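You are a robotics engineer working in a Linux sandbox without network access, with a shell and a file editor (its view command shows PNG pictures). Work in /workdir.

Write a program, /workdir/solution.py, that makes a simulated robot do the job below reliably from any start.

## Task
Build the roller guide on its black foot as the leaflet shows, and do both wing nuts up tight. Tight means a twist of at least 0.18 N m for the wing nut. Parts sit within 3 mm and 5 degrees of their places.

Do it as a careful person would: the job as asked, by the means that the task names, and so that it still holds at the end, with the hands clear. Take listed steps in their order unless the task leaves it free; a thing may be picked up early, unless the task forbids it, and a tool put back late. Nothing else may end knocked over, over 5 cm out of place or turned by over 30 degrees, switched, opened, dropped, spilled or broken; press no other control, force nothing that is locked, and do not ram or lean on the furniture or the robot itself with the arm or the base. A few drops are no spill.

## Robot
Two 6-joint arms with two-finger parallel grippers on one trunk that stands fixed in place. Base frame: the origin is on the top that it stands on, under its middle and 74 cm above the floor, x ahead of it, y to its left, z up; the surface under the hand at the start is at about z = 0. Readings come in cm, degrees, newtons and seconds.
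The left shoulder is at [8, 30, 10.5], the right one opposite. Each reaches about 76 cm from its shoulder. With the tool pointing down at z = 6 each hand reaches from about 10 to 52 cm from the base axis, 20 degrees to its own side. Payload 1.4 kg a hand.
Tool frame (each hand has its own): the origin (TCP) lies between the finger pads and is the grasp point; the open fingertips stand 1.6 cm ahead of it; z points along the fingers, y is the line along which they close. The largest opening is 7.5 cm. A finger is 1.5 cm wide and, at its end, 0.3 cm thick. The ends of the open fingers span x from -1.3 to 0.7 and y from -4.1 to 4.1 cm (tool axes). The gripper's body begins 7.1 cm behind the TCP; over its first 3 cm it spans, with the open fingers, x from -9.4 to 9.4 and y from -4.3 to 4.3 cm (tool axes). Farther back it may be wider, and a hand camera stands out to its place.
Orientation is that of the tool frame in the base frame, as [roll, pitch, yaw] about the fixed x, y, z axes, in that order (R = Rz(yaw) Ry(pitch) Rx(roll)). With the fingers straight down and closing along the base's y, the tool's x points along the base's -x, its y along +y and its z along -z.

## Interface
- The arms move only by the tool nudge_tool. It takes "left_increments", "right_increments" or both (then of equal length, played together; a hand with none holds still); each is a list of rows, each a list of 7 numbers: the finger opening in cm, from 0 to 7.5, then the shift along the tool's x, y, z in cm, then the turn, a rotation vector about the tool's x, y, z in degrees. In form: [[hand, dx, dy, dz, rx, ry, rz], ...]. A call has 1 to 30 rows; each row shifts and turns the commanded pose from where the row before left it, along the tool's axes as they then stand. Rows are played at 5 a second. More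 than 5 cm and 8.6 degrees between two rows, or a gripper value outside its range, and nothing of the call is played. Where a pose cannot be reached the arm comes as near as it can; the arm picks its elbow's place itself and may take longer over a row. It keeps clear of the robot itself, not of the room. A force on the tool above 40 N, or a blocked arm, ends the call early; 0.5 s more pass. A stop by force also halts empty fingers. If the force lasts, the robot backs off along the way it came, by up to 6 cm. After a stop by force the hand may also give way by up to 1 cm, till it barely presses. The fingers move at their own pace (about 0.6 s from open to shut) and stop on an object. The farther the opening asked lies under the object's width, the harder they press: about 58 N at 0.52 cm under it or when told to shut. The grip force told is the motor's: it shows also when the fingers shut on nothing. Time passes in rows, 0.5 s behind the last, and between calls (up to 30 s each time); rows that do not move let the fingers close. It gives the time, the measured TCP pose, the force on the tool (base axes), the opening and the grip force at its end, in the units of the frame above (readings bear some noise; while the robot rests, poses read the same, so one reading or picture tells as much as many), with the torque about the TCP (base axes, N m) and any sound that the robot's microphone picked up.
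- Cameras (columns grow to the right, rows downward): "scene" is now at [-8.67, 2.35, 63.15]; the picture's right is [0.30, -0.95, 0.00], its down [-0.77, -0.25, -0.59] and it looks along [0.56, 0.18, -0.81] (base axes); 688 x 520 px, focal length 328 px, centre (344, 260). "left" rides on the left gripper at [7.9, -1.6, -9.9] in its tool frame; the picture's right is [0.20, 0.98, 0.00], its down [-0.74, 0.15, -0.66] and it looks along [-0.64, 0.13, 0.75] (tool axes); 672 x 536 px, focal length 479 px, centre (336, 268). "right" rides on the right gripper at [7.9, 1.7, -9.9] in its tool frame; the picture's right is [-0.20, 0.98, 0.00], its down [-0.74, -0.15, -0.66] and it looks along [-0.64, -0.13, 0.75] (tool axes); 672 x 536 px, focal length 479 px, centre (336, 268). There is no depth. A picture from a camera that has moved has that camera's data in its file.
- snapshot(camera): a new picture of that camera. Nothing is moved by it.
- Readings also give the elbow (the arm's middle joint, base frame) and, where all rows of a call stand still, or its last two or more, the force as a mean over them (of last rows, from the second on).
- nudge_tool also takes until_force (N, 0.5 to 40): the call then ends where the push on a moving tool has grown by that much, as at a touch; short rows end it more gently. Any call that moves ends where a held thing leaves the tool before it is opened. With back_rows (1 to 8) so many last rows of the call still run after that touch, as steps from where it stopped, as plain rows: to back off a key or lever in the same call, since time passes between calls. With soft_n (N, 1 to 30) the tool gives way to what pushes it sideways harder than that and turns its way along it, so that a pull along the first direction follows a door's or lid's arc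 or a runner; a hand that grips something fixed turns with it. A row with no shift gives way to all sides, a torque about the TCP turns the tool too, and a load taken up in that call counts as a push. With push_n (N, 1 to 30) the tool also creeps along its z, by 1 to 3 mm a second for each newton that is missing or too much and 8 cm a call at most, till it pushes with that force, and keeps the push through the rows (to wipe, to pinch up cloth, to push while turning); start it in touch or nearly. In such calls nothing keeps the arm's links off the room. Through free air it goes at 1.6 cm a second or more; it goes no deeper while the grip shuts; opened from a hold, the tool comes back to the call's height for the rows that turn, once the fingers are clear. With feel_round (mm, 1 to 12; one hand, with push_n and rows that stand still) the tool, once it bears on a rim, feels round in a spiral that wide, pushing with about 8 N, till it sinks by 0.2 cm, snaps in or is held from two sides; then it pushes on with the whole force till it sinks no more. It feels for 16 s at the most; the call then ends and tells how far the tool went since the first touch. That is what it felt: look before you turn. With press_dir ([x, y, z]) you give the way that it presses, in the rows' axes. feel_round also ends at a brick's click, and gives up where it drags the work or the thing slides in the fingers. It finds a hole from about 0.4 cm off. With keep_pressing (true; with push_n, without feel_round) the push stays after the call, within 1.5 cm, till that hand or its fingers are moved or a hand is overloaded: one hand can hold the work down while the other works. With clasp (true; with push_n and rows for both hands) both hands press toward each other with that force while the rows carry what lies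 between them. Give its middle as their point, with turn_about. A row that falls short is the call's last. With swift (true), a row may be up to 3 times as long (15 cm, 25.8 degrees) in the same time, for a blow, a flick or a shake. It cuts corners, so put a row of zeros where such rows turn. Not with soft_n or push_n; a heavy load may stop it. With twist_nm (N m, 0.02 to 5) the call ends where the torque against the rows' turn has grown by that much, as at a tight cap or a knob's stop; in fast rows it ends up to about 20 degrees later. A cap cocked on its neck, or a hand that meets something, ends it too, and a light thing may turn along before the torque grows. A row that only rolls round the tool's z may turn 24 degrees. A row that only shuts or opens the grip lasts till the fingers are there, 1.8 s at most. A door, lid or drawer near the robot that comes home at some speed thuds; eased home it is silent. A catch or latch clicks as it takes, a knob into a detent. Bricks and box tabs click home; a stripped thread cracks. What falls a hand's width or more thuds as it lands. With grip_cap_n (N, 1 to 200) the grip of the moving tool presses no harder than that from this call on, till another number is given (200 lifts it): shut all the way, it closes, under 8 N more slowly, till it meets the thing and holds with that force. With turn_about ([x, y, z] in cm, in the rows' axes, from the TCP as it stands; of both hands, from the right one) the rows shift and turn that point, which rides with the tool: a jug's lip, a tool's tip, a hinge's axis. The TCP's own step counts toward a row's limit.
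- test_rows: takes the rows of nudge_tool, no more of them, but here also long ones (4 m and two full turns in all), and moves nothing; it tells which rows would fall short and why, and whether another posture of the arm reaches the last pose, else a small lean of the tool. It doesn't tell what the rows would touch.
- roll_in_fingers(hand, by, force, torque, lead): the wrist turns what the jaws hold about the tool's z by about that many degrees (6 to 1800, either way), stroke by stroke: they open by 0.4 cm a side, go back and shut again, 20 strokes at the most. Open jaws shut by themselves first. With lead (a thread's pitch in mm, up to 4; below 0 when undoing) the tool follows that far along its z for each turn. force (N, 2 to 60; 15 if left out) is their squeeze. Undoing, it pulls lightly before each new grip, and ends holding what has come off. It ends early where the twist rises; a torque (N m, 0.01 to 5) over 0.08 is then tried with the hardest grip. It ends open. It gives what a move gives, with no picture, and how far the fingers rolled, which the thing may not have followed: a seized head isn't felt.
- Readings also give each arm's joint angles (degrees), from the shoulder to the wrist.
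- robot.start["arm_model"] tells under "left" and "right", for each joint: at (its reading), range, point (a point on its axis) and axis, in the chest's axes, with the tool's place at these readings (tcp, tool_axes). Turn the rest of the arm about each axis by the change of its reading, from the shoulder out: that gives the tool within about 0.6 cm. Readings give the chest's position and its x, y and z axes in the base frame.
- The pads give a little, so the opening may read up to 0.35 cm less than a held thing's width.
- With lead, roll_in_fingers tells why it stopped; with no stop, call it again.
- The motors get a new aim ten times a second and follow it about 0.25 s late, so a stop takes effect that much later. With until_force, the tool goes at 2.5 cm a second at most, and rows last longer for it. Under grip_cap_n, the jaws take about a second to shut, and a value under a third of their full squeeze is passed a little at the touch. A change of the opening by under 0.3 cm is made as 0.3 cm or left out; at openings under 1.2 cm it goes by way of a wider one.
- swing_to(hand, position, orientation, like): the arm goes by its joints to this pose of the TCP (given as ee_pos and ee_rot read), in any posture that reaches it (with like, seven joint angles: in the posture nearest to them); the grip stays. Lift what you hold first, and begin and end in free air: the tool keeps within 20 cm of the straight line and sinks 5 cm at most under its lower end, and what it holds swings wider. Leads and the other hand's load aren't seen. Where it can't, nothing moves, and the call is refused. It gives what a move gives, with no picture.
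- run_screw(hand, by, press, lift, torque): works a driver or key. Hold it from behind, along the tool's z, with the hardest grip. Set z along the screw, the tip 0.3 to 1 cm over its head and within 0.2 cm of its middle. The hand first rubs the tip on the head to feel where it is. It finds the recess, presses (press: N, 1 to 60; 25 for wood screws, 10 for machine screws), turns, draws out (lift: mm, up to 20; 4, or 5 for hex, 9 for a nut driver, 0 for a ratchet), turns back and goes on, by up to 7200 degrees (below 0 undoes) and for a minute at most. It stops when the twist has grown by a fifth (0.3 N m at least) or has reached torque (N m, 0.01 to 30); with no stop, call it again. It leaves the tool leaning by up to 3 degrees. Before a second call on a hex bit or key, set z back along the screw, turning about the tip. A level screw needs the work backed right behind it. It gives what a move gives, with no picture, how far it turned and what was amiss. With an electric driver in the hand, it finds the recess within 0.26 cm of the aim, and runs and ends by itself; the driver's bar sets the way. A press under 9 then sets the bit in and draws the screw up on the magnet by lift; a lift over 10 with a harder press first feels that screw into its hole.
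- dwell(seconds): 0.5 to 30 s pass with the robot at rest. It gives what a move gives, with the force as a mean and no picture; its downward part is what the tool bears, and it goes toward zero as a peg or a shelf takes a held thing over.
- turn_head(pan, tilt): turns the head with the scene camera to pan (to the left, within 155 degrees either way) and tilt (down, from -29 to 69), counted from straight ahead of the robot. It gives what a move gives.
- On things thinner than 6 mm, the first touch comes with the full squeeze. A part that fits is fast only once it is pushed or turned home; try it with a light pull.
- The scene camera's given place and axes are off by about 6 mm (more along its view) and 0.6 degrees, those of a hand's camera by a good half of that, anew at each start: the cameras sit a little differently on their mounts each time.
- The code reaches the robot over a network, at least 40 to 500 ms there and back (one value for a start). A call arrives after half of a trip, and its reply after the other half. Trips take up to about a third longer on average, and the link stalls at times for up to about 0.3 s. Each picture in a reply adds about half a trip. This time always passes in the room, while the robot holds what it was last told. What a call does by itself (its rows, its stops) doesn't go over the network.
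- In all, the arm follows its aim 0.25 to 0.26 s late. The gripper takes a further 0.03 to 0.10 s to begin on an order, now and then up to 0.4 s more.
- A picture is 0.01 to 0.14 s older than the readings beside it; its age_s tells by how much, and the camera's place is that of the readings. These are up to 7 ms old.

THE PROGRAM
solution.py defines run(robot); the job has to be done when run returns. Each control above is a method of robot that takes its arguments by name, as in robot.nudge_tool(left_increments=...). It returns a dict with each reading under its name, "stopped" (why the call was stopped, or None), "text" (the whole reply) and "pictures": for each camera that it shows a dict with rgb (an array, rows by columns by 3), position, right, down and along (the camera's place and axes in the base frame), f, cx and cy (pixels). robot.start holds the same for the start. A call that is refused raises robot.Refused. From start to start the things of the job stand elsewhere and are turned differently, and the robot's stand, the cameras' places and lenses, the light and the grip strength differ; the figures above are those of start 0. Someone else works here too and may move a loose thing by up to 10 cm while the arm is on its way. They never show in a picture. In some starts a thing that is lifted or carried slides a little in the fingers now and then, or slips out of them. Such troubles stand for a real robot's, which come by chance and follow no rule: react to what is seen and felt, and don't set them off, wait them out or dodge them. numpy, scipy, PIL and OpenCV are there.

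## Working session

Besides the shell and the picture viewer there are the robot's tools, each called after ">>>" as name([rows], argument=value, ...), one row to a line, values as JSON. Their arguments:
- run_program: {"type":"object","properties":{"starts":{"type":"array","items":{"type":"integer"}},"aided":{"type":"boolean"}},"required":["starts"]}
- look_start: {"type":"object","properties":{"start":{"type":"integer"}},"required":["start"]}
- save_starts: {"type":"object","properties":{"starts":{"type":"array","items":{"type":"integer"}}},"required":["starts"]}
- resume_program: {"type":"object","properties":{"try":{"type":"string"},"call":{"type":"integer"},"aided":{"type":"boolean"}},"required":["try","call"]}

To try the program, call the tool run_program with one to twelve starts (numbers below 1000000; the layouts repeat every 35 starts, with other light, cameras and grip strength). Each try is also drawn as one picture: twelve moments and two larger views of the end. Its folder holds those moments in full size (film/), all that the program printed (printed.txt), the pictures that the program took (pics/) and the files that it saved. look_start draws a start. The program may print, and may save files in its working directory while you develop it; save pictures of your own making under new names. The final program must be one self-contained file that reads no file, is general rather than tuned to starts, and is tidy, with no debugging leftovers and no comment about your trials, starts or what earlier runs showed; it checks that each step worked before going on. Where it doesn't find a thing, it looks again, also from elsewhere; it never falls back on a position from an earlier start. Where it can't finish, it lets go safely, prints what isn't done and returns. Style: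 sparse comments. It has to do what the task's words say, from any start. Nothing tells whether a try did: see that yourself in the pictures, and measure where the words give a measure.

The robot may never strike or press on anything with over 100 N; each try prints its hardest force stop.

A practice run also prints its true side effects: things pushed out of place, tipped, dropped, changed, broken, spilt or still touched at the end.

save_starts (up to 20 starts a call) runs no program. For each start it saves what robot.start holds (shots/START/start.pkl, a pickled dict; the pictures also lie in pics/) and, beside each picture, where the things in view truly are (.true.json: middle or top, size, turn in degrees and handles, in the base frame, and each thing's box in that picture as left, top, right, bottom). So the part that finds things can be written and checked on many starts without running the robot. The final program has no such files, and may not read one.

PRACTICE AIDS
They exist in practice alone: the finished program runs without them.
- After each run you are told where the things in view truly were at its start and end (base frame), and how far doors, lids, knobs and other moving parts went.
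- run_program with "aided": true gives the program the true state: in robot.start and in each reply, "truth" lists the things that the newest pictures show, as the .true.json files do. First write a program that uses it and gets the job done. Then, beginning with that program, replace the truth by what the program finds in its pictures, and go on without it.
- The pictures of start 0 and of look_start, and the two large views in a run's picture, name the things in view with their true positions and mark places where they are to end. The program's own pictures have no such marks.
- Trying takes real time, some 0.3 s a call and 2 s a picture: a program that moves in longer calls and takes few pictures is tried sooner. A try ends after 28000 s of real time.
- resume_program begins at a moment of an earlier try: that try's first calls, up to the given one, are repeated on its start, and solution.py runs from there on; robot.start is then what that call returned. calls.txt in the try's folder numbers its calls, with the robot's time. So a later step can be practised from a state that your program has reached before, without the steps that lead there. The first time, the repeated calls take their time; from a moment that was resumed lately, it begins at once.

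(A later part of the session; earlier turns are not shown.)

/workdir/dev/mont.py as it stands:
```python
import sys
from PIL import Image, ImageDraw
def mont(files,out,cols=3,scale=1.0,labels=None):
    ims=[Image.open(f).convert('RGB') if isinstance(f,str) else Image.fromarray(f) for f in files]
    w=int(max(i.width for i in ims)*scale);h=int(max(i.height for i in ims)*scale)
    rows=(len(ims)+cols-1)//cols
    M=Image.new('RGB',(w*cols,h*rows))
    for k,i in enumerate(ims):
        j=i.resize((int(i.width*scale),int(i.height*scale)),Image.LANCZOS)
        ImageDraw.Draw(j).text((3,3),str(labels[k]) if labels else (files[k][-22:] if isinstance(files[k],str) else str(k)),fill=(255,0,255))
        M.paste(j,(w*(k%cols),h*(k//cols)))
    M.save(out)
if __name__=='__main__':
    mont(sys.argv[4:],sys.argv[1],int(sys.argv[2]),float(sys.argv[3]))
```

```bash
cd /workdir/dev/src; cat k_job.py
```

```text
# ---------------------------------------------------------------- moving parts about

class Handler(Bench):
    """Takes parts up and sets them down."""

    def __init__(self, robot):
        super().__init__(robot)
        self.stale, self.doubt = True, 0.0

    def recover(self):
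        """Get the hands up out of whatever they were doing."""
        for arm in self.arms:
            if arm.load and not self.holds(arm):
                self.forget(arm.load)
                arm.load, self.stale = None, True
            if not arm.load and arm.grip == 0:
                arm.relax()
                arm.set_grip(min(arm.opening + 1.4, OPEN))
            lowest = arm.pose()[2, 3] - (5.5 if arm.load else 1.6)
            if lowest < OVER_PINS - 1:
                self.rise(arm, min(OVER_PINS - lowest, 6.0))

    def holds(self, arm):
        return arm.opening > max(arm.load.width - 0.42, 0.3)

    def candidate(self, kind):
        """The part to go for: a sure and near one, or failing that a thing of its colour."""
        for wanted in (lambda body: body.kind == kind,
                       lambda body: TINTS[body.kind] == TINTS[kind] and body.trust < 0.6 and not body.holder):
            parts = [body for body in self.loose() if wanted(body) and body.failures < 3]
            if parts:
                return min(parts, key=lambda body: norm(body.middle() - self.arms[0].base) / 100
                           - min(body.trust, 0.3) * 4 + body.failures)
        raise Lost(f"no {kind} was seen")

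    def choices(self):
        """The arms, each with the cost of putting it to work."""
        return [(arm, 0.7 * (arm not in self.calibrated) + 0.8 * (abs(arm.q[0]) > 110 * DEG)) for arm in self.arms]

    def stroke(self, arm, foot, x, tilts=STROKE_TILTS, least=0.4):
        return plan_stroke(arm, foot, x, self.obstacles(arm, self.foot, *self.built), tilts, least)

    def plan(self, part, seat):
        """How to take a part to its seat, or else to a free place from which that can be done."""
        obstacles, foot = {arm: self.obstacles(arm, part) for arm in self.arms}, self.foot.pose()
        takers = fitters = [(arm, cost, TILTS) for arm, cost in self.choices()]
        if seat.kind == "nut":
            strokes = {arm: self.stroke(arm, foot, seat.x, least=0.3) for arm in self.arms}
            fitters = [(arm, cost, [strokes[arm].tilt]) for arm, cost in self.choices() if strokes[arm]]
        goals = seat_poses(foot, seat)
        direct = best_transfer(fitters, part.kind, part.pose(), goals, obstacles, self.doubt)
        if direct or part.kind == "axle":
            return direct
        for spot in self.free_places(part, [fitter[0] for fitter in fitters]):
            yaws, twins = ([0], SPINS) if part.kind in ROUND else (SPINS[:12:2], SPINS[::12])
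            poses = [pose @ hinge(2, twins) for pose in spot @ hinge(2, yaws)
                     if best_transfer(fitters, part.kind, pose, goals, obstacles, bound=5.5)]
            relay = poses and best_transfer(takers, part.kind, part.pose(), np.concatenate(poses), obstacles, self.doubt)
            if relay:
                return relay

    def free_places(self, part, fitters):
        """Some free places on the table, handy both from a part and for the arms that would fit it."""
        known = [body.middle() for body in self.bodies] + [arm.base for arm in self.arms]
        hull = ConvexHull(np.array(known)[:, :2]).equations
        places = np.mgrid[8:56:2.5, -40:50:2.5, 0:1].reshape(3, -1).T
        room = KDTree(self.obstacles(None, part) * (1, 1, 0)).query(places)[0] - part.shape.radius
        free = (room > 2.0) & ((places[:, :2] @ hull[:, :2].T + hull[:, 2]).max(1) < -2)
        taker = min(self.arms, key=lambda arm: norm(part.middle() - arm.base))
        for arm in fitters:
            reach = [norm((places - one.base)[:, :2]) for one in (arm, taker)]
            costs = (np.abs(reach[0] - 31) - 6).clip(0) + 0.7 * (reach[1] - 38).clip(0) + 1.5 * (6 - room).clip(0)
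            costs = np.where(free, costs + 0.1 * norm(places - part.middle()), np.inf)
            for _ in range(4):
                k = costs.argmin()
                if costs[k] < np.inf:
                    yield standing(*places[k], np.arctan2(*(places[k] - arm.base)[1::-1]))
                    costs[norm(places - places[k]) < 6] = np.inf

    def fetch(self, seat):
        """Take up a part for a seat, or move one nearer."""
        part = self.candidate(seat.kind)
        part.failures += 1
        transfer = self.plan(part, seat) if part.kind == seat.kind else None
        say('plan', part.kind, part.middle(), *show(transfer))
        for _ in range(4):
            arm = transfer.arm if transfer else min(self.arms, key=lambda arm: norm(part.middle() - arm.base))
            self.ready(arm, part)
            if transfer:
                self.hover(part, transfer)
            else:
                for q in self.viewpoints(arm, part.middle(), 1):
                    self.travel(arm, q, OPEN)
            part = self.inspect(arm, part, seat.kind)
            transfer = self.plan(part, seat)
            say('replan', *show(transfer))
            if not transfer:
                raise Setback(f"no way to take the {part.kind}")
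            step = gap(above(part.pose() @ transfer.flip @ transfer.grasp, 5), arm.pose())
            if transfer.arm is arm and norm(step[:3]) < 2.5 and norm(step[3:]) < 20 * DEG:
                break
        else:
            raise Setback(f"the {part.kind} could not be approached")
        part.reframe(transfer.flip)
        self.clasp(part, transfer)
        self.lift(part, transfer)
        if transfer.goal[2, 3] < 0.1:
            self.set_down(arm, transfer.goal)

    def hover(self, part, transfer):
        goal = transfer.arm.reach(above(part.pose() @ transfer.flip @ transfer.grasp, 5))
        self.travel(transfer.arm, goal, transfer.opening)

    def inspect(self, arm, part, kind):
        """Make sure of a part under the hand, or find one of the wanted kind nearby."""
        view, place = self.look(arm), part.middle()
        doubtful = self.look_round(view, part)
        found = good(part, self.track(view, part, NUDGE if part.holder else SHOVE))
        if not found and part.holder and part.holder.trust < SURE:
            raise Lost(f"the {part.holder.kind} is not where it was seen")
        for body in doubtful + [part] * (not found):
            self.forget(body)
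        if doubtful or not found:
            self.spot(view, place)
        if found and part.kind == kind:
            return part
        for other in sorted(self.loose(), key=lambda body: norm(body.middle() - place)):
            if other.kind == kind and 1 <= other.trust < SURE and good(other, self.track(view, other)):
                return other
        raise Setback(f"no {kind} where one was expected")

    def clasp(self, part, transfer):
        """Go down round a part and shut the fingers on it."""
        def tool():
            return part.pose() @ transfer.grasp

        arm = transfer.arm
        self.move(arm, arm.line(above(tool(), 2.5), tool()), 1.2, grip=transfer.opening)
        for again in (True, True, False):
            if self.track(self.look(arm), part, NUDGE, SHOVE).score < 0.35:
                raise Setback(f"the {part.kind} is not between the fingers")
            miss = (arm.pose() - tool())[:3, 3]
            say('at grasp', gap(arm.pose(), tool())[:3] * 10)
            if not again or norm(miss / (0.35, 0.35, 0.22)) < 1:
                break
            self.move(arm, arm.line(raised(tool(), 1.0 + norm(miss)), frame(-0.5 * unit(miss) * min(norm(miss), 0.4)) @ tool()), 0.8)
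        arm.set_grip(0)
        say('shut', arm.opening, arm.force)
        if not -0.45 < arm.opening - transfer.width < (0.9 if part.kind == "rail" else 0.25):
            raise Lost(f"the fingers did not close on the {part.kind}")

    def lift(self, part, transfer):
        arm = transfer.arm
        part.hand_to(arm)
        arm.load, part.width = part, min(transfer.width, arm.opening + 0.15)
        pinched = apply(part.local() @ transfer.grasp, PAD[None])[0]
        part.origin = frame(-pinched[1] * Y) @ part.origin
        part.loosen([0.1, 0.1, 0.05, 2 * DEG, 2 * DEG, 0 if part.kind in ROUND else 3 * DEG])
        self.rise(arm, 4)
        self.check_load(arm, self.look(arm))
        say('in hand', gap(part.local(), inverse(transfer.grasp)) * [10, 10, 10, 57.3, 57.3, 57.3])

    def check_load(self, arm, view):
        if not self.holds(arm):
            raise Lost(f"the {arm.load.kind} slipped out")
        if self.track(view, arm.load, SLIDE, wary=True).score < 0.5:
            self.track(view, arm.load, 3 * SLIDE)

    def let_go(self, arm, pose, sigmas, holder=None):
        part, arm.load = arm.load, None
        arm.set_grip(arm.opening + 1.5)
        part.reset(pose, sigmas, holder)
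        return part

    def set_down(self, arm, goal):
        part = arm.load
        self.travel(arm, arm.reach(raised(goal, 4) @ inverse(part.local())))
        view = self.look(arm)
        self.check_load(arm, view)
        self.look_round(view, part)
        self.move(arm, arm.line(*(raised(goal, z) @ inverse(part.local()) for z in (1.0, -0.2))), 0.6)
        say('set down', part.pose()[:3, 3], arm.force)
        self.let_go(arm, frame(part.pose()[:3, 3] * (1, 1, 0) + goal[2, 3] * Z, goal[:3, :3]),
                    slack(0.3, yaw=0 if part.kind in ROUND and upright(goal) else 6))
        part.failures = -1
        self.rise(arm, 4)

    def put_aside(self, arm):
        """Set a held part down wherever there is room."""
        part, obstacles = arm.load, self.obstacles(arm)
        for spot, (rest, _) in itertools.product(self.free_places(part, [arm]), postures(part.kind)):
            rolls = SPINS if part.kind in ROUND and not upright(rest) else np.zeros(1)
            goals = (spot @ hinge(2, SPINS)[:, None] @ rest @ hinge(2, rolls)).reshape(-1, 4, 4)
            tools = goals @ inverse(part.local())
            free = apply(tools, finger_corners(part.width))[..., 2].min(1) > -0.2
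            k, _ = cheapest(arm, raised(tools[free, None], np.array([0, 4])), part.width + 1.4, obstacles, 0.1)
            if k is not None:
                return self.set_down(arm, goals[free][k])
        raise Setback(f"no room to set the {part.kind} down")


# ---------------------------------------------------------------- the job

PATIENCE = 5
OFFSETS = np.array([(0, 0), (0, 0), (0.17, 0), (-0.17, 0), (0, 0.17), (0, -0.17)])
PRESS, TWIST = 20.0, 0.55


class Job(Handler):
    def __init__(self, robot):
        super().__init__(robot)
        self.untested = []

    def vacant(self):
        return [seat for seat in SEATS if seat not in [part.seat for part in self.built]]

    def build(self):
        """Work till all is done; after a setback, begin the step anew and a little differently."""
        setbacks = 0
        for _ in range(120):
            try:
                if setbacks:
                    self.recover()
                if self.stale:
                    self.survey()
                    self.stale = False
                if not self.step():
                    return
                setbacks = 0
                keep(self)
            except (Setback, self.robot.Refused) as setback:
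                say('SETBACK', setback)
                setbacks += 1
                self.stale |= isinstance(setback, Lost)
                if setbacks > PATIENCE:
                    raise
            self.doubt = 0.6 * setbacks
        raise Setback("too many setbacks")

    def step(self):
        """Do the next thing. False when nothing is left."""
        seat = next(iter(self.vacant()), None)
        holder = next((arm for arm in self.arms if arm.load), None)
        if holder:
            self.insert(holder, seat)
        elif self.untested and not self.untested[-1].tight:
            self.screw(self.untested[-1])
        elif seat:
            if seat.kind == "nut":
                self.make_room()
            self.fetch(seat)
            holder = next((arm for arm in self.arms if arm.load), None)
            if holder:
                self.insert(holder, seat)
        elif self.untested:
            self.screw(self.untested[0])
        else:
            return False
        return True

    def stand_clear(self):
        self.recover()
        for arm in self.arms:
            if arm.load:
                self.put_aside(arm)
            self.park(arm)

    def check_foot(self, view):
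        self.foot.loosen(slack(0.02, 0, 0, 0.1))
        if self.track(view, self.foot, NUDGE, SHOVE).score < 0.45:
            raise Lost("the foot is not where it was")

    def pins(self, seat):
        """The axle that a seat's part must go over, if any."""
        return [part for part in self.built if part.kind == "axle" and part.seat.x == seat.x and seat.kind != "rail"]

    def seat_pose(self, seat, spin, height):
        """The pose of a part on its way to its seat, in line with the axle if there is one."""
        x, y = next((apply(pin.local(), (seat.mouth - 0.6) * Z[None])[0, :2] for pin in self.pins(seat)), (seat.x, 0))
        return self.foot.pose() @ standing(x, y, height, spin)

    def spin_for(self, arm, seat):
        """How the held part is best turned as it goes to its seat, or None."""
        part, foot = arm.load, self.foot.pose()
        grasp = inverse(part.local())
        if seat.kind == "nut":
            stroke = self.stroke(arm, foot, seat.x, [tool_pitch(grasp)], 0.15)
            return stroke and stroke.low + np.pi - tool_yaw(grasp) - heading(foot)
        goals = seat_poses(foot, seat)
        k, _ = cheapest(arm, putting(goals, grasp), part.width + 1.4, self.obstacles(arm), 0.1, self.doubt)
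        return None if k is None else heading(inverse(foot) @ goals[k])

    def insert(self, arm, seat):
        part, spin = arm.load, self.spin_for(arm, seat)
        part.failures += 1
        if spin is None or part.failures > 4:
            self.put_aside(arm)
            raise Setback(f"the {part.kind} has to be taken anew")

        def tool(height):
            return self.seat_pose(seat, spin, height) @ inverse(part.local())

        def check():
            view = self.look(arm)
            self.check_load(arm, view)
            self.check_foot(view)
            for pin in self.pins(seat):
                self.track(view, pin)
            say('   miss', self.miss(part, seat))

        def place():
            return (inverse(self.seat_pose(seat, spin, 0)) @ part.pose())[:3, 3]

        for pin in self.pins(seat):
            pin.loosen(slack(0.01, 0, 0.8))
        self.travel(arm, arm.reach(tool(max(seat.top + 1.8, OVER_PINS))))
        check()
        holes = np.array([(x, 0, 0) for x in (STUDS if seat.kind == "rail" else (0,))])
        for offset in OFFSETS:
            self.move(arm, arm.line(tool(seat.top + 1.0), tool(seat.top + 0.35)), 1.0)
            check()
            goals = apply(self.seat_pose(seat, spin, seat.mouth), holes) + np.r_[offset, 0] @ turn(-tool_yaw(arm.pose()) * Z)
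            say('aim', *arm.aim_at(apply(part.local(), holes), goals, 0.06))
            self.move(arm, arm.sink(part.local()[:3, 3], place()[2] - max(seat.mouth - 0.75, seat.release)), 0.2)
            say('sunk', self.miss(part, seat), arm.force)
            if seat.kind == "nut":
                return self.start_nut(arm, seat)
            if place()[2] < seat.mouth - 0.3:
                self.move(arm, arm.line(tool(seat.release)), 0.3)
                check()
                if place()[2] < seat.release + 0.35 and norm(place()[:2]) < 0.4:
                    break
                self.move(arm, arm.line(raised(arm.pose(), seat.top + 0.5 - place()[2])), 0.8)
        else:
            raise Setback(f"the {part.kind} did not go on")
        self.leave(arm, seat, inverse(self.foot.pose()) @ self.seat_pose(seat, spin, seat.rest),
                   slack(0.06, 0.03, 1.2 if seat.kind == "axle" else 0.5, 0.5 * (seat.kind == "rail")))
        self.rise(arm, 4)
        self.confirm(arm, part)

    def leave(self, arm, seat, pose, sigmas):
        part = self.let_go(arm, pose, sigmas, self.foot)
        part.seat = seat
        self.built.append(part)

    def confirm(self, arm, part):
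        """See that a part has come to rest at its seat; one that hangs higher up is loose again."""
        others = self.viewpoints(arm, part.middle(), 2)
        while True:
            view = self.look(arm)
            self.check_foot(view)
            fit = self.track(view, part, slack(0.05, 1.3, 3))
            truly(self, part)
            if fit.score > 0.5 and abs(part.local()[2, 3] - part.seat.rest) < 0.3:
                return
            q = next(others, None)
            if q is None:
                self.built.remove(part)
                raise (Setback if fit.score > 0.5 else Lost)(f"the {part.kind} is not at its seat")
            self.travel(arm, q, OPEN)

    # ------------------------------------------------------------ wing nuts

    def workable(self, foot, least):
        return all(any(self.stroke(arm, foot, x, least=least) for arm in self.arms) for x in STUDS)

    def make_room(self):
        """Where a nut could not be turned, slide the foot by its rail to the nearest place where both can."""
        foot, rail = self.foot.pose(), next(part for part in self.built if part.kind == "rail")
        if self.workable(foot, 0.4):
            return
        around = self.obstacles(None, self.foot, *self.built)
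        around = around[(around[:, 2] < 8) & (norm(around - foot[:3, 3]) < 32)]
        obstacles = {arm: self.obstacles(arm, self.foot, *self.built) for arm in self.arms}
        moves = np.mgrid[-18:19:1.5, -18:19:1.5, 0:1, 0:1, 0:1, -45 * DEG:46 * DEG:15 * DEG].reshape(6, -1).T
        studs = apply(foot @ small(moves), np.outer(STUDS, X))
        reach = np.min([np.abs(norm((studs - arm.base)[..., :2]) - 29) for arm in self.arms], 0)
        moves = moves[np.all((reach < 11) & (norm(studs) > 17), 1)]
        for move in sorted(moves, key=lambda move: norm(move * (1, 1, 0, 0, 0, 10))):
            way = foot @ small(np.outer(np.linspace(0, 1, 9), move))
            gaps = (np.abs(apply(inverse(way), around)[..., :2]) - (9, 4)).max(2).min(1, initial=9)
            if gaps.min() > min(gaps[0] - 0.1, 1.5) and self.workable(way[-1], 0.7):
                transfer = best_transfer([(*choice, TILTS) for choice in self.choices()], "rail", rail.pose(),
                                         way[-1:] @ rail.local(), obstacles, self.doubt)
                if transfer:
                    return self.slide(rail, transfer, way)
        raise Lost("there is no room to turn the nuts")

    def slide(self, rail, transfer, way):
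        arm = transfer.arm
        say('slide', way[0, :2, 3], way[-1, :2, 3], (heading(way[-1]) - heading(way[0])) / DEG, *show(transfer))
        self.ready(arm, rail)
        self.hover(rail, transfer)
        self.check_foot(self.look(arm))
        self.clasp(rail, transfer)
        grasp = inverse(self.foot.pose()) @ arm.pose()
        try:
            self.move(arm, arm.line(*raised(way[1:], -0.3) @ grasp), 0.6)
        finally:
            foot = arm.pose() @ inverse(grasp)
            self.foot.reset(standing(*foot[:2, 3], 0, heading(foot)), slack(0.4, yaw=3))
        self.recover()
        self.confirm(arm, rail)

    def start_nut(self, arm, seat):
        """Give a nut that has been set on its stud its first half turn."""
        nut = arm.load
        spin = heading(inverse(self.foot.pose()) @ nut.pose())
        poses = self.foot.pose() @ standing(seat.x, 0, 6.25) @ hinge(2, spin - np.linspace(0, np.pi, 27)[1:])
        if not arm.play(arm.lead(arm.reach(poses @ inverse(nut.local())))):
            raise Setback(f"the {arm.name} arm was stopped: {arm.stopped}")
        say('started', self.miss(nut, seat), arm.force, arm.torque)
        self.leave(arm, seat, standing(seat.x, 0, 6.45, heading(inverse(self.foot.pose()) @ nut.pose())),
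                   slack(0.03, 0.12, 1.0, 8))
        nut.turned, nut.tight = np.pi, False
        self.untested.append(nut)

    def screw(self, nut):
        """Turn a nut down half a turn at a time, till it is tight. If it moved much, both are tried again."""
        x, turned = nut.seat.x, nut.turned
        strokes = [(cost, arm, self.stroke(arm, self.foot.pose(), x, least=0.2)) for arm, cost in self.choices()]
        strokes = [(cost - stroke.ease, arm, stroke) for cost, arm, stroke in strokes if stroke]
        if not strokes:
            self.make_room()
            raise Setback("the nut could not be turned where it was")
        _, arm, stroke = min(strokes, key=lambda entry: entry[0])
        self.ready(arm, nut)
        for _ in range(24):
            if self.half_turn(arm, nut, stroke):
                break
        else:
            raise Setback("the nut does not get tight")
        self.rise(arm, 2.5)
        nut.tight = True
        self.untested.remove(nut)
        if nut.turned - turned > 70 * DEG:
            self.untested = [part for part in self.built if part.kind == "nut" and part is not nut] + [nut]

    def half_turn(self, arm, nut, stroke):
        """Take a nut by its wings and turn it as far as the wrist goes. True if it got tight."""
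        def way(height, yaws):
            return turning(arm, self.foot.pose(), nut.seat.x, height, np.asarray(yaws), stroke.tilt)

        def start():
            return min(stroke.low + 25 * DEG + (heading(nut.pose()) - stroke.low - 25 * DEG) % np.pi, stroke.high)

        def yaw():
            return stroke.low + np.pi / 2 + wrap(tool_yaw(arm.pose()) - stroke.low - np.pi / 2)

        height = max(nut.local()[2, 3], 6.0) + 0.15
        if norm(apply(arm.pose(), PAD[None])[0] - nut.middle()) > 1.5:
            self.travel(arm, way(height + 2.0, start()), NUT_OPENING)
            self.check_foot(self.look(arm))
        elif arm.grip != NUT_OPENING:
            arm.set_grip(NUT_OPENING)
        self.move(arm, way(height + 0.5, np.linspace(yaw(), start(), 20)), 3.0)
        view = self.look(arm)
        self.check_foot(view)
        self.track(view, nut, slack(0.02, 0.15, 1, 20))
        truly(self, nut)
        self.move(arm, way(height, [start()]), 0.4)
        arm.set_grip(0)
        say('stroke %.1f' % (nut.turned / np.pi), 'z', nut.local()[2, 3], 'from', (start() - stroke.low) / DEG, 'w', arm.opening,
            'pad', apply(inverse(self.foot.pose()) @ arm.pose(), PAD[None])[0] - (nut.seat.x, 0, 0))
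        if arm.opening < 0.8:
            self.built.remove(nut)
            self.untested.remove(nut)
            raise Lost("the nut is not on its stud")
        before, foot, tight = yaw(), heading(self.foot.pose()), False
        if nut.turned > 8.5 * np.pi or nut.local()[2, 3] < 6.12:
            tight = self.tighten(arm, way(height, np.arange(before, stroke.low - DEG, -4 * DEG)))
        else:
            arm.play(arm.lead(way(height - 0.1, np.linspace(before, stroke.low, int((before - stroke.low) / (7 * DEG)) + 2)[1:])))
            say('   wound', arm.force, arm.torque)
        angle = before - yaw() - wrap(foot - heading(self.foot.pose()))
        nut.turned += angle
        nut.origin = nut.origin @ standing(0, 0, -0.05 * angle / np.pi * (not tight), -angle)
        nut.loosen(slack(0.005, 0.01, 0.1, 5))
        self.foot.loosen(slack(0.08, 0, 0, 0.8))
        arm.set_grip(NUT_OPENING)
        return tight

    def tighten(self, arm, path):
        """Turn by small steps, pressing the foot down so that it does not turn along. True at full twist."""
        aims, log, tight = path + arm.pushing(path, PAD, PRESS), [], False
        for rows in np.array_split(aims, (len(aims) + 3) // 4):
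            if not arm.play(rows):
                raise Setback(f"the {arm.name} arm was stopped: {arm.stopped}")
            twist = arm.torque[2]
            log.append('%.2f' % twist)
            if twist > 0.35:
                before = heading(self.foot.pose())
                self.track(self.look(arm), self.foot, NUDGE, SHOVE, wary=True)
                log.append('(%.1f)' % (wrap(before - heading(self.foot.pose())) / DEG))
                tight = twist > TWIST or wrap(before - heading(self.foot.pose())) > 3 * DEG
                if tight:
                    break
        say('   tight' if tight else '   gentle', *log, arm.force)
        arm.relax()
        return tight


def run(robot):
    job = Job(robot)
    for stage in (job.build, job.stand_clear):
        try:
            stage()
        except (Setback, robot.Refused) as setback:
            print("Gave up:", setback)
    left = [f"fit a {seat.kind}" for seat in job.vacant()] + ["make sure that a nut is tight"] * len(job.untested)
    print("Not done: " + ", ".join(left) if left else "The guide is built and both nuts are tight.")
```

```bash
cd /workdir/runs; for s in 0 15 33 3; do echo "== $s"; grep -n SETBACK 022_start$s/say.txt | head -20; tail -3 022_start$s/say.txt; done; for s in 2 9 28 10 17 21 32 4; do echo "== $s"; grep -n SETBACK 022_start$s/say.txt | cut -c1-200| head -20; tail -1 022_start$s/say.txt; done
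```

```text
== 0
24: 33   76 SETBACK the foot is not where it was
208:181  354 SETBACK the washer did not go on
265:224  428 SETBACK the washer did not go on
322:268  505 SETBACK the washer did not go on
323:269  507 SETBACK no room to set the washer down
324:269  507 SETBACK no room to set the washer down
325:269  507 SETBACK no room to set the washer down
269  507 SETBACK no room to set the washer down
269  507 SETBACK no room to set the washer down
269  507 cpu 43.71
== 15
228:178  271 SETBACK the washer did not go on
293:227  340 SETBACK the washer did not go on
358:277  410 SETBACK the washer did not go on
359:278  412 SETBACK no room to set the washer down
360:278  412 SETBACK no room to set the washer down
361:278  412 SETBACK no room to set the washer down
278  412 SETBACK no room to set the washer down
278  412 SETBACK no room to set the washer down
278  412 cpu 38.07
== 33
241:204  325 SETBACK no way to take the bush
247:206  336 SETBACK no way to take the bush
280:232  389 SETBACK the left arm was stopped: stopped in row 8 (left hand): the arm was blocked (forearm on something outside); the commanded pose is now the measured one
281:234  391 SETBACK no room to set the bush down
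282:234  391 SETBACK no room to set the bush down
283:234  391 SETBACK no room to set the bush down
234  391 SETBACK no room to set the bush down
234  391 SETBACK no room to set the bush down
234  391 cpu 62.47
== 3
296:232  396 SETBACK no roller where one was expected
336:261  439 SETBACK no roller was seen
444:375  633 SETBACK the spacer did not go on
515:441  723 SETBACK no room to set the nut down
516:442  726 SETBACK no room to set the nut down
517:443  727 SETBACK no room to set the nut down
518:443  727 SETBACK no room to set the nut down
519:443  727 SETBACK no room to set the nut down
520:443  727 SETBACK no room to set the nut down
443  727 SETBACK no room to set the nut down
443  727 SETBACK no room to set the nut down
443  727 cpu 69.64
== 2
122:123  198 SETBACK the axle did not go on
212:192  295 SETBACK the washer did not go on
810 1369 cpu 83.79
== 9
719 1331 cpu 75.02
== 28
434:353  629 SETBACK the spacer did not go on
797 1590 cpu 89.91
== 10
557:550  952 SETBACK the right arm was stopped: right hand out of reach, approached as far as the arm can
559:552  954 SETBACK the right arm was stopped: right hand out of reach, approached as far as the arm can
561:554  956 SETBACK the right arm was stopped: right hand out of reach, approached as far as the arm can
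562:554  956 SETBACK no nut was seen
565:567  995 SETBACK the right arm was stopped: right hand out of reach, approached as far as the arm can
567:569  997 SETBACK the right arm was stopped: right hand out of reach, approached as far as the arm can
572 1010 cpu 77.49
== 17
562:576 1039 SETBACK the left arm was stopped: left hand out of reach, approached as far as the arm can
567:590 1058 SETBACK the left arm was stopped: left hand out of reach, approached as far as the arm can
572:605 1078 SETBACK the left arm was stopped: left hand out of reach, approached as far as the arm can
577:620 1099 SETBACK the left arm was stopped: left hand out of reach, approached as far as the arm can
582:634 1119 SETBACK the left arm was stopped: left hand out of reach, approached as far as the arm can
587:648 1138 SETBACK the left arm was stopped: left hand out of reach, approached as far as the arm can
653 1150 cpu 70.38
== 21
257:201  332 SETBACK no way to take the bush
263:203  353 SETBACK no way to take the bush
269:205  372 SETBACK no way to take the bush
270:205  372 SETBACK no bush was seen
286:224  425 SETBACK the left arm was stopped: left hand out of reach, approached as far as the arm can
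292:230  438 SETBACK the left arm was stopped: left hand out of reach, approached as far as the arm can
235  449 cpu 109.39
== 32
44: 44   97 SETBACK no axle where one was expected
62: 57  119 SETBACK the foot is not where it was
86: 82  183 SETBACK the stand is not where it was seen
129:116  262 SETBACK the board is not where it was seen
283:235  492 SETBACK the left arm was stopped: stopped in row 13 (left hand): the arm was blocked; the commanded pose is now the measured one
317:270  555 SETBACK no bush where one was expected
318:270  555 SETBACK no bush was seen
324:278  579 SETBACK no bush where one was expected
325:278  579 SETBACK no bush was seen
331:287  606 SETBACK no bush where one was expected
332:287  606 SETBACK no bush was seen
287  606 cpu 110.02
== 4
377:288  421 SETBACK the roller did not go on
473:370  549 SETBACK the left arm was stopped: stopped in row 5 (left hand): the held thing left the tool; the commanded pose is now the measured one
486:394  598 SETBACK the left arm was stopped: stopped in row 19 (left hand): the held thing left the tool; the commanded pose is now the measured one
490:405  622 SETBACK no rail where one was expected
495:407  625 SETBACK no rail where one was expected
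496:407  625 SETBACK no rail was seen
498:417  644 SETBACK no rail was seen
417  644 cpu 83.28
```

```bash
cd /workdir/runs; sed -n 1,215p 022_start0/say.txt | cut -c1-170
```

```text
 10   23 survey lea(60,-3)0.0 sta(73,31)0.5 boa(56,36)0.6 foo(40,22)0.9 tra(28,5)0.9 spa(26,4)0.0 spa(30,7)0.0 rol(32,-17)0.9 rol(32,-2)0.9 rol(23,-8)0.9 bus(31,27)0.9 nu
 10   23 plan axle [72.54  30.751  3.1  ] left cost 3.9 tilt 50 goal [42.545 25.02   0.45 ]
 12   38    see foot 0.90/1889/1.8 [ 2.2 -8.2 -0.   0.   0.  -1. ] 
 14   42    see foot 0.92/1906/2.1 [ 0.8 -1.1  0.  -0.   0.   0. ] 
 16   45    see foot 0.93/1772/5.7 [-0.8  0.1 -0.  -0.   0.  -2.3] 
 18   48    see foot 0.88/2027/2.4 [ 0.4 -0.8  0.  -0.   0.   0.4] 
 20   54    see foot 0.94/1481/4.1 [ 0.3  0.1 -0.   0.  -0.   0.1] 
 22   57    see foot 0.92/1528/1.9 [ 0.2 -0.4  0.  -0.  -0.  -0.2] 
 24   60    see foot 0.89/1673/2.7 [-0.1 -0.3  0.  -0.  -0.  -0.1] 
 26   64    see stand 0.78/194/1.8 [-4.   5.1  0.  -0.  -0.   3.3] 
 26   64    see board 0.00/0/0.0 [0. 0. 0. 0. 0. 0.] 
 26   64    see axle 0.00/0/0.0 [0. 0. 0. 0. 0. 0.] 
 26   64    see axle 0.95/212/1.2 [ 0.4 -0.6  0.1  0.3  0.4  0. ] 
 26   64    see bush 0.00/0/0.0 [0. 0. 0. 0. 0. 0.] 
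 26   64    see axle 0.97/190/1.0 [-0.2 -0.8  0.   0.3  0.   0. ] 
 26   64 replan left cost 1.9 tilt 48 goal [42.004 25.261  0.447]
 28   68    see axle 0.86/267/4.0 [ 0.2 -0.1 -0.   0.3  0.2 -0. ] 
 28   68 at grasp [0.535 1.041 0.173]
 29   70 shut 0.63 [-5.35 -0.36  0.01]
 31   72    see axle 0.89/295/1.7 [-2.3  1.5 -0.1 -0.   0.7 -0. ] 
 31   72 in hand [-1.355  1.268  0.559  0.417  0.757 -0.   ]
 33   76    see axle 0.91/296/0.7 [-0.3  0.1  0.1 -0.1 -0.1 -0. ] 
 33   76    see foot 0.28/103/1.3 [0. 0. 0. 0. 0. 0.] 
 33   76 SETBACK the foot is not where it was
 43   98 survey lea(60,-3)0.0 foo(39,23)3.0 axl(-6,58)3.0 sta(72,31)0.6 axl(72,31)0.0 boa(57,37)0.7 tra(28,6)0.9 spa(26,4)0.0 spa(30,7)0.0 rol(32,-16)0.9 rol(32,-2)0.9 ro
 45  114    see axle 0.91/296/0.5 [-0.1  0.1  0.   0.2  0.3 -0. ] 
 45  114    see foot 0.97/168/2.1 [ 0.3 -0.1 -0.  -0.  -0.   0. ] 
 45  114    miss [ 0.9 -0.7 76.3 -0.3  0.1]
 47  117    see axle 0.86/297/0.8 [-0.1  0.  -0.  -0.2 -0.6  0. ] 
 47  117    see foot 0.91/1037/3.5 [-0.4  0.   0.  -0.   0.   0.1] 
 47  117    miss [ 0.1 -0.  16.3  0.   0.3]
 47  117 aim 0.01 0
 48  120 sunk [-1.   0.4  9.8 -0.2  0.9] [-0.8  0.7  0.1]
 50  122    see axle 0.89/204/0.4 [ 0.1 -0.  -0.  -0.2 -0.6 -0. ] 
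 50  122    see foot 0.87/1295/2.8 [-0.1 -0.1 -0.  -0.  -0.   0.1] 
 50  122    miss [-2.   0.8  4.4  0.8 -0.4]
 53  126    see foot 0.92/725/2.0 [ 0.2  0.3  0.   0.   0.  -0. ] 
 53  126    see axle 0.95/255/0.4 [-0.1 -0.2  0.1 -0.1 -0.  -0. ] 
 53  126 TRUE axle [-3.68  0.    3.1 ] tilt 0 yaw -134.0 foot [40.3, 23.3] -135.00
 53  126 plan axle [68.702 27.737  3.1  ] left cost 1.4 tilt 45 goal [39.475 22.754  0.449]
 55  130    see stand 0.84/338/1.6 [-2.4  5.2 -0.  -0.1  0.  -2.4] 
 55  130    see leaflet 0.00/0/0.0 [0. 0. 0. 0. 0. 0.] 
 55  130    see board 0.00/0/0.0 [0. 0. 0. 0. 0. 0.] 
 55  130    see axle 0.07/203/0.5 [0. 0. 0. 0. 0. 0.] 
 55  130    see axle 0.97/169/0.5 [ 0.2 -0.3  0.   0.3  0.1  0. ] 
 55  130    see bush 0.00/0/0.0 [0. 0. 0. 0. 0. 0.] 
 55  130    see axle 0.98/193/1.5 [-1.  -0.8 -0.  -0.3 -0.2  0. ] 
 55  130 replan left cost 1.2 tilt 40 goal [39.647 22.695  0.45 ]
 57  133    see axle 0.93/258/1.1 [ 0.1  0.1 -0.   0.1 -0.1 -0. ] 
 57  133 at grasp [-1.639  0.029 -2.091]
 59  136    see axle 0.94/261/2.7 [-0.   0.   0.   0.   0.1  0. ] 
 59  136 at grasp [0.075 0.02  1.006]
 60  138 shut 0.67 [ 6.61 -0.21  2.07]
 62  140    see axle 0.99/238/1.2 [ 1.3 -1.   0.1 -0.5 -0.6  0. ] 
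 62  140 in hand [ 0.223 -0.03   2.088 -0.355 -0.344 -0.086]
 64  144    see axle 0.97/238/1.1 [ 0.1 -0.  -0.   0.  -0.   0. ] 
 64  144    see foot 0.89/565/2.1 [ 0.4 -0.  -0.  -0.  -0.  -0.1] 
 64  144    miss [ 0.2  0.1 80.1  0.5 -0.8]
 66  148    see axle 0.80/215/0.3 [ 0.  -0.  -0.   0.1  0.2  0. ] 
 66  148    see foot 0.84/2178/3.3 [-0.5 -0.1  0.   0.   0.   0. ] 
 66  148    miss [ 1.9 -0.3 15.9 -0.7  0.5]
 70  157 aim 0.04 4
 71  160 sunk [ 0.5  1.   8.6 -0.8  1.2] [-1.1  0.8  0.2]
 73  161    see axle 0.84/145/0.6 [ 0.  -0.  -0.   0.1  0.2  0. ] 
 73  161    see foot 0.87/2344/2.0 [ 0.1  0.  -0.  -0.  -0.   0.2] 
 73  161    miss [-0.8  1.3  3.8  0.1 -0.3]
 76  165    see foot 0.87/1297/2.9 [ 0.4  0.1  0.  -0.   0.  -0.1] 
 76  165    see axle 0.76/272/0.9 [-0.3 -0.3 -0.1 -0.6  0.1  0. ] 
 76  165 TRUE axle [0.  0.  3.1] tilt 0 yaw -150.0 foot [40.3, 23.3] -135.00
 76  165 plan axle [75.023 33.782  3.105] left cost 3.5 tilt 55 goal [37.063 20.11   0.45 ]
 78  170    see stand 0.09/61/0.1 [0. 0. 0. 0. 0. 0.] 
 78  170    see board 0.00/0/0.0 [0. 0. 0. 0. 0. 0.] 
 78  170    see axle 0.39/57/2.3 [0. 0. 0. 0. 0. 0.] 
 78  170    see bush 0.00/0/0.0 [0. 0. 0. 0. 0. 0.] 
 78  170    see axle 0.62/205/2.3 [ 0.2 -0.2  0.   0.1  0.3 -0. ] 
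 78  170 replan left cost 3.4 tilt 55 goal [37.051 20.113  0.45 ]
 80  174    see axle 0.95/276/1.2 [-0.   0.1 -0.   0.1  0.   0. ] 
 80  174 at grasp [-2.658 -1.111 -0.778]
 82  176    see axle 0.87/275/3.1 [-0.2  0.1  0.1 -0.1 -0.2  0. ] 
 82  176 at grasp [11.922  0.655  7.308]
 84  180    see axle 0.91/266/5.6 [ 0. -0.  0.  0. -0.  0.] 
 84  180 at grasp [8.42  0.626 3.813]
 85  182 shut 0.67 [ 8.56  0.47 -0.08]
 87  184    see axle 0.99/259/1.9 [-1.1  0.7  1.  -0.3 -0.3  0. ] 
 87  184 in hand [ 0.541 -0.314  9.269 -0.713 -0.952  0.034]
 89  190    see axle 0.95/259/0.6 [ 0.1 -0.  -0.  -0.  -0.2 -0. ] 
 89  190    see foot 0.87/292/1.7 [ 0.2 -0.1 -0.  -0.   0.  -0.2] 
 89  190    miss [ 0.6  2.6 83.3  0.4 -1.3]
 91  194    see axle 0.89/259/0.6 [-0.1  0.1  0.   0.1  0.1  0. ] 
 91  194    see foot 0.89/1796/1.4 [ 0.1 -0.2 -0.  -0.  -0.  -0. ] 
 91  194    miss [ 1.3 -0.8 16.2 -0.7  0.9]
 93  198 aim 0.07 2
 94  201 sunk [ 1.4 -0.3  8.5 -1.1  1.8] [-0.7  1.1  1.6]
 96  202    see axle 0.91/155/0.2 [-0.   0.   0.   0.1  0.1  0. ] 
 96  202    see foot 0.87/1896/2.7 [-0.3 -0.2 -0.  -0.  -0.   0. ] 
 96  202    miss [ 0.1  0.3  4.  -0.   0.3]
 99  207    see foot 0.87/1170/2.1 [ 0.1  0.3  0.  -0.   0.  -0.1] 
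 99  207    see axle 0.96/290/0.7 [-0.1  0.  -0.2 -0.1 -0.4  0. ] 
 99  207 TRUE axle [ 3.61 -0.07  3.1 ] tilt 0 yaw -180.0 foot [40.3, 23.3] -135.00
 99  207 plan washer [50.963 34.799  1.85 ] left cost 1.6 tilt 5 goal [42.143 25.213  4.399]
101  211    see board 0.80/1419/2.6 [ 4.6 -4.7 -0.  -0.1  0.1  1.3] 
101  211    see foot 0.88/427/5.7 [-2.6 -0.6  0.  -0.   0.   0.3] 
101  211    see bush 0.94/111/0.6 [ 0.   3.   3.9  4.3 -0.  -0. ] 
101  211    see washer 0.81/170/0.9 [-0.8 -0.1  0.   0.   0.   0. ] 
101  211    see washer 0.86/185/1.1 [-0.9  0.5  0.  -0.  -0.1  0. ] 
101  211    see washer 0.91/206/0.6 [-0.4  0.4 -0.  -0.1 -0.   0. ] 
101  211 replan left cost 1.6 tilt 5 goal [42.519 25.472  4.401]
103  216    see washer 0.81/238/1.6 [ 0.7  2.9 -0.1 -0.1 -0.1  0.1] DRIFT 0.25
103  216 at grasp [3.819 1.427 4.969]
105  219    see washer 0.85/238/3.1 [ 0.2 -0.1 -0.  -0.1 -0.1 -0.1] 
105  219 at grasp [-0.64  -0.064 -1.103]
106  221 shut 2.22 [0.29 0.08 0.9 ]
108  223    see washer 0.98/181/2.0 [ 0.1 -1.3 -0.   2.1  2.4  0. ] 
108  223 in hand [ 0.099 -1.289 -1.051  1.931  2.385 -0.167]
110  228    see washer 0.91/191/0.5 [ 0.1 -0.2  0.2 -0.1 -0.1  0. ] 
110  228    see foot 0.94/807/3.4 [ 0.4 -0.2 -0.   0.  -0.  -0.2] 
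110  228    see axle 0.93/126/0.2 [-0.   0.   0.  -0.1 -0.1 -0. ] 
110  228    miss [-2.  -0.8 75.1  0.2 -0. ]
112  231    see washer 0.93/186/0.5 [ 0.  -0.1  0.2 -0.1 -0.  -0.1] 
112  231    see foot 0.94/1071/2.8 [ 0.3  0.2 -0.   0.  -0.  -0. ] 
112  231    see axle 0.88/72/0.4 [ 0.  -0.   0.  -0.  -0.1 -0. ] 
112  231    miss [ 0.8 -1.1 60.  -0.1  0.1]
115  238 aim 0.04 3
116  240 sunk [-0.1 -0.4 50.3 -1.1  0.4] [-0.9  0.2 -0.2]
118  242    see washer 0.93/155/0.6 [ 0.1 -0.1  0.2 -0.1 -0.  -0. ] 
118  242    see foot 0.94/1109/2.3 [-0.  -0.1  0.   0.   0.   0. ] 
118  242    see axle 0.53/109/1.3 [-0.   0.   0.   0.1 -0.5 -0. ] 
118  242    miss [ 0.5 -0.3 40.5 -0.4  0.4]
121  246    see foot 0.95/866/2.2 [ 0.  -0.3  0.   0.   0.  -0. ] 
121  246    see washer 0.90/170/2.6 [-0.6  1.4  0.1 -0.2 -0.1 -0. ] 
121  246 TRUE washer [-3.68  0.    1.8 ] tilt 0 yaw -60.0 foot [40.3, 23.3] -135.00
121  246 plan washer [53.693 38.308  1.854] left cost 2.0 tilt 10 goal [39.896 22.903  4.402]
123  251    see board 0.89/1282/1.2 [-2.5  0.6 -0.   0.   0.   0.1] DRIFT 0.25
123  251    see foot 0.00/0/0.0 [0. 0. 0. 0. 0. 0.] 
123  251    see washer 0.88/198/1.9 [ 0.2  0.   0.1 -0.1 -0.   0. ] 
123  251 replan left cost 1.9 tilt 10 goal [39.916 22.881  4.402]
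125  255    see board 0.93/1074/4.2 [-0.6 -0.4 -0.  -0.1  0.1  0.1] 
125  255    see foot 0.00/0/0.0 [0. 0. 0. 0. 0. 0.] 
125  255    see washer 0.86/206/1.6 [-0.  -0.1  0.1 -0.  -0.  -0. ] 
125  255 replan left cost 1.9 tilt 10 goal [39.9   22.902  4.402]
127  259    see washer 0.78/233/4.4 [-0.   0.1 -0.1 -0.  -0.1 -0. ] 
127  259 at grasp [ 2.084 -0.511  4.027]
129  262    see washer 0.84/233/1.6 [ 0.   0.  -0.  -0.  -0.1 -0. ] 
129  262 at grasp [ 0.349 -0.036  1.19 ]
130  264 shut 2.22 [4.99 1.03 1.55]
132  266    see washer 0.91/165/2.1 [-0.  -0.1 -0.2 -4.1 -0.6  0. ] 
132  266 in hand [-0.029 -0.164  1.877 -4.024 -0.555 -0.036]
134  270    see washer 0.98/172/0.6 [-0.7  0.2 -0.5  0.8 -1.8 -0.1] DRIFT 0.12
134  270    see foot 0.94/731/1.1 [ 0.1  0.  -0.  -0.  -0.  -0. ] 
134  270    see axle 0.84/182/1.1 [ 0.4 -0.4 -0.1 -0.3 -0.6 -0. ] 
134  270    miss [-2.2 -0.  84.2  0.2 -2.8]
136  272    see washer 0.98/172/0.4 [-0.2  0.2 -0.2  0.   0.1 -0. ] 
136  272    see foot 0.92/1001/1.5 [ 0.1  0.  -0.  -0.   0.   0. ] 
136  272    see axle 0.64/133/1.4 [-0.1  0.1  0.   0.   0.1  0. ] 
136  272    miss [ 0.6 -1.4 62.  -0.2  0. ]
138  278 aim 0.06 2
139  280 sunk [-0.8  0.3 55.2 -0.7  0.4] [-0.5  0.6  4.6]
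141  282    see washer 0.98/172/0.2 [-0.1  0.1 -0.1  0.1  0.  -0. ] 
141  282    see foot 0.95/981/2.6 [-0.1  0.1  0.  -0.   0.  -0. ] 
141  282    see axle 0.71/124/0.1 [ 0. -0. -0. -0. -0.  0.] 
141  282    miss [ 0.5 -0.8 59.7 -0.1  0.2]
144  289 aim 0.04 3
145  291 sunk [-1.5  0.4 54.7 -0.4  0.6] [-3.3  0.9  2.2]
147  294    see washer 0.98/171/0.3 [-0.1  0.1 -0.1  0.1  0.1  0. ] 
147  294    see foot 0.91/933/2.7 [ 0.1  0.1 -0.   0.  -0.  -0. ] 
147  294    see axle 0.39/126/0.6 [0. 0. 0. 0. 0. 0.] 
147  294    miss [-2.6  2.6 55.4  1.1 -1.3]
150  298    see washer 0.98/171/0.1 [-0.  0. -0.  0. -0. -0.] 
150  298    see foot 0.93/986/1.6 [-0.3 -0.1 -0.   0.  -0.   0. ] 
150  298    see axle 0.73/133/0.8 [-0.  0.  0. -0. -0.  0.] 
150  298    miss [-0.1 -0.5 61.4 -0.1  0.2]
151  301 aim 0.01 1
152  303 sunk [-2.4  2.5 55.  -0.3  0.9] [-1.8  0.   3.5]
154  306    see washer 0.98/171/0.2 [-0.1  0.1 -0.1  0.1  0.  -0. ] 
154  306    see foot 0.93/899/2.0 [-0.1  0.  -0.   0.  -0.  -0. ] 
154  306    see axle 0.50/138/0.6 [ 0.1 -0.  -0.  -0.1 -0.1 -0. ] 
154  306    miss [-3.6  3.7 55.3  1.3 -1.6]
157  310    see washer 0.98/171/0.1 [-0.  0. -0.  0. -0. -0.] 
157  310    see foot 0.95/953/2.5 [ 0.4  0.2 -0.   0.   0.  -0.1] 
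157  310    see axle 0.73/132/0.4 [ 0.  0. -0. -0.  0.  0.] 
157  310    miss [ 0.4 -0.7 61.6 -0.2  0.4]
158  313 aim 0.05 1
159  315 sunk [ 1.  -0.9 54.8 -1.   1.3] [-2.6  1.6  2.4]
161  317    see washer 0.98/171/0.2 [-0.1  0.  -0.1  0.   0.   0. ] 
161  317    see foot 0.92/956/3.3 [-0.4 -0.3 -0.  -0.   0.   0.1] 
161  317    see axle 0.41/119/0.2 [0. 0. 0. 0. 0. 0.] 
161  317    miss [-0.7  2.2 55.2  0.8 -1.3]
164  321    see washer 0.99/171/0.1 [-0.  0. -0.  0.  0. -0.] 
164  321    see foot 0.93/1003/1.6 [-0.1 -0.2 -0.  -0.   0.   0. ] 
164  321    see axle 0.65/121/0.2 [-0.  0.  0.  0.  0.  0.] 
164  321    miss [ 1.9 -1.4 60.8 -0.3  0.3]
167  329 aim 0.03 3
168  331 sunk [-0.6  0.  54.8 -0.4  1.2] [-2.9  0.9  2.3]
170  333    see washer 0.99/171/0.1 [-0.  0. -0.  0.  0. -0.] 
170  333    see foot 0.91/987/2.1 [ 0.   0.1 -0.   0.  -0.  -0. ] 
170  333    see axle 0.39/125/0.5 [0. 0. 0. 0. 0. 0.] 
170  333    miss [-1.9  1.5 55.3  1.  -1. ]
173  337    see washer 0.99/171/0.1 [-0.  0.  0.  0. -0. -0.] 
173  337    see foot 0.95/984/1.2 [-0.2 -0.  -0.   0.  -0.  -0. ] 
173  337    see axle 0.77/122/0.5 [-0.  0.  0. -0. -0.  0.] 
173  337    miss [ 0.4 -0.4 59.8 -0.1  0.3]
177  347 aim 0.08 4
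178  349 sunk [ 0.8  2.8 54.9 -1.   0.3] [0.  0.1 3.5]
180  351    see washer 0.99/171/0.2 [-0.  0. -0.  0.  0. -0.] 
180  351    see foot 0.92/965/2.7 [-0.2 -0.1 -0.  -0.   0.   0.1] 
180  351    see axle 0.30/118/0.2 [0. 0. 0. 0. 0. 0.] 
180  351    miss [-1.1  4.2 55.3  0.7 -1.7]
181  354 SETBACK the washer did not go on
184  358    see washer 0.96/171/0.1 [ 0. -0.  0.  0.  0. -0.] 
184  358    see foot 0.95/817/1.9 [-0.2 -0.3 -0.  -0.  -0.   0.1] 
184  358    see axle 0.82/186/0.9 [-0.   0.1 -0.   0.  -0.5 -0. ] 
184  358    miss [-0.7  1.  74.3  0.1  0. ]
186  360    see washer 0.98/171/0.1 [-0.  0. -0.  0. -0. -0.] 
186  360    see foot 0.94/983/1.3 [ 0.1  0.1 -0.   0.  -0.  -0. ] 
186  360    see axle 0.74/132/0.5 [-0.  0.  0.  0.  0. -0.] 
```

```bash
cd /workdir/dev; cat lib.py | head -80; cat ../runs/022_start0/calls.txt | sed -n 130,145p | cut -c1-200
```

```text
import glob,sys,pickle,json
sys.path.insert(0,'/workdir/dev')
from mont import mont
from PIL import Image
exec(compile(''.join(open(f).read() for f in sorted(glob.glob('/workdir/dev/src/*.py'))),'/workdir/dev/all.py','exec'))
open('/workdir/dev/all.py','w').write(''.join(open(f).read() for f in sorted(glob.glob('/workdir/dev/src/*.py'))))
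np.set_printoptions(precision=3,suppress=True,linewidth=200)
def rgb(f): return np.array(Image.open(f).convert('RGB'))
def start(s): return pickle.load(open(f'/workdir/shots/{s}/start.pkl','rb'))
def loadrun(run):
    L=pickle.load(open(run+'/log.pkl','rb')); fs=sorted((f for f in glob.glob(run+'/pics/*.png') if '/000_' not in f),key=lambda f:int(f.split('/')[-1].split('_')[0]))
    for h,p in L[0]['pictures'].items(): p['rgb']=rgb(f'{run}/pics/000_{h}.png')
    out=[];last=None;k=0
    for d in L[1:]:
        if d['pictures']:
            (h,pd),=d['pictures'].items(); out.append(dict(pd,file=fs[k],hand=h,rd=last,n=d['n'],truth=d.get('truth')));k+=1
        else:last=d
    return L,out
def pic(d): return Picture(dict(d,rgb=rgb(d['file'])))
def draw(picture,items,S=3,box=None,gamma=1):
    im=(255*(picture.rgb/255)**gamma).astype(np.uint8)
    px=[(Outline(picture,sh,T,sc).pixels) for sh,T,sc in items]
    if box is None:
        a=np.vstack(px); c=(a.min(0)+a.max(0))/2; r=(a.max(0)-a.min(0)).max()/2+12; box=np.r_[c-r,c+r]
    x0,y0,x1,y1=np.array(box).astype(int)
    im=np.pad(im,((400,400),(400,400),(0,0)))[y0+400:y1+400,x0+400:x1+400]
    if S>20:S=S/(x1-x0)
    im=cv2.resize(im,None,fx=S,fy=S,interpolation=cv2.INTER_CUBIC)
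    for k,p in enumerate(px):
        for u in p: cv2.circle(im,tuple((((u-[x0,y0]+.5)*S-.5)*16).astype(int)),14,[(255,0,0),(0,255,0),(0,255,255)][k%3],-1,cv2.LINE_AA,4)
    return im
exec(open('/workdir/dev/debug.py').read())
def say(*a):print(*[('%.2f' % x if isinstance(x, float) else x) for x in a])
def keep(j):pass
PROXY=None

import types as _types
_mod = _types.ModuleType('job'); sys.modules['job'] = _mod
for _k, _v in list(globals().items()):
    if isinstance(_v, type): setattr(_mod, _k, _v)
class _U(pickle.Unpickler):
    def persistent_load(s, k): return None
def state(path): return _U(open(path,'rb')).load()
def shot(run,n): return next(d for d in loadrun(run)[1] if d['n']==n)
130 263.9 s nudge_tool
131 265.9 s nudge_tool
132 266.3 s snapshot
133 269.8 s nudge_tool
134 270.2 s snapshot
135 272.5 s nudge_tool
136 272.9 s snapshot
137 275.5 s nudge_tool
138 277.6 s nudge_tool
139 280.1 s nudge_tool
140 281.9 s nudge_tool
141 282.3 s snapshot
142 284.8 s nudge_tool
143 287.0 s nudge_tool
144 289.1 s nudge_tool
145 291.4 s nudge_tool
```

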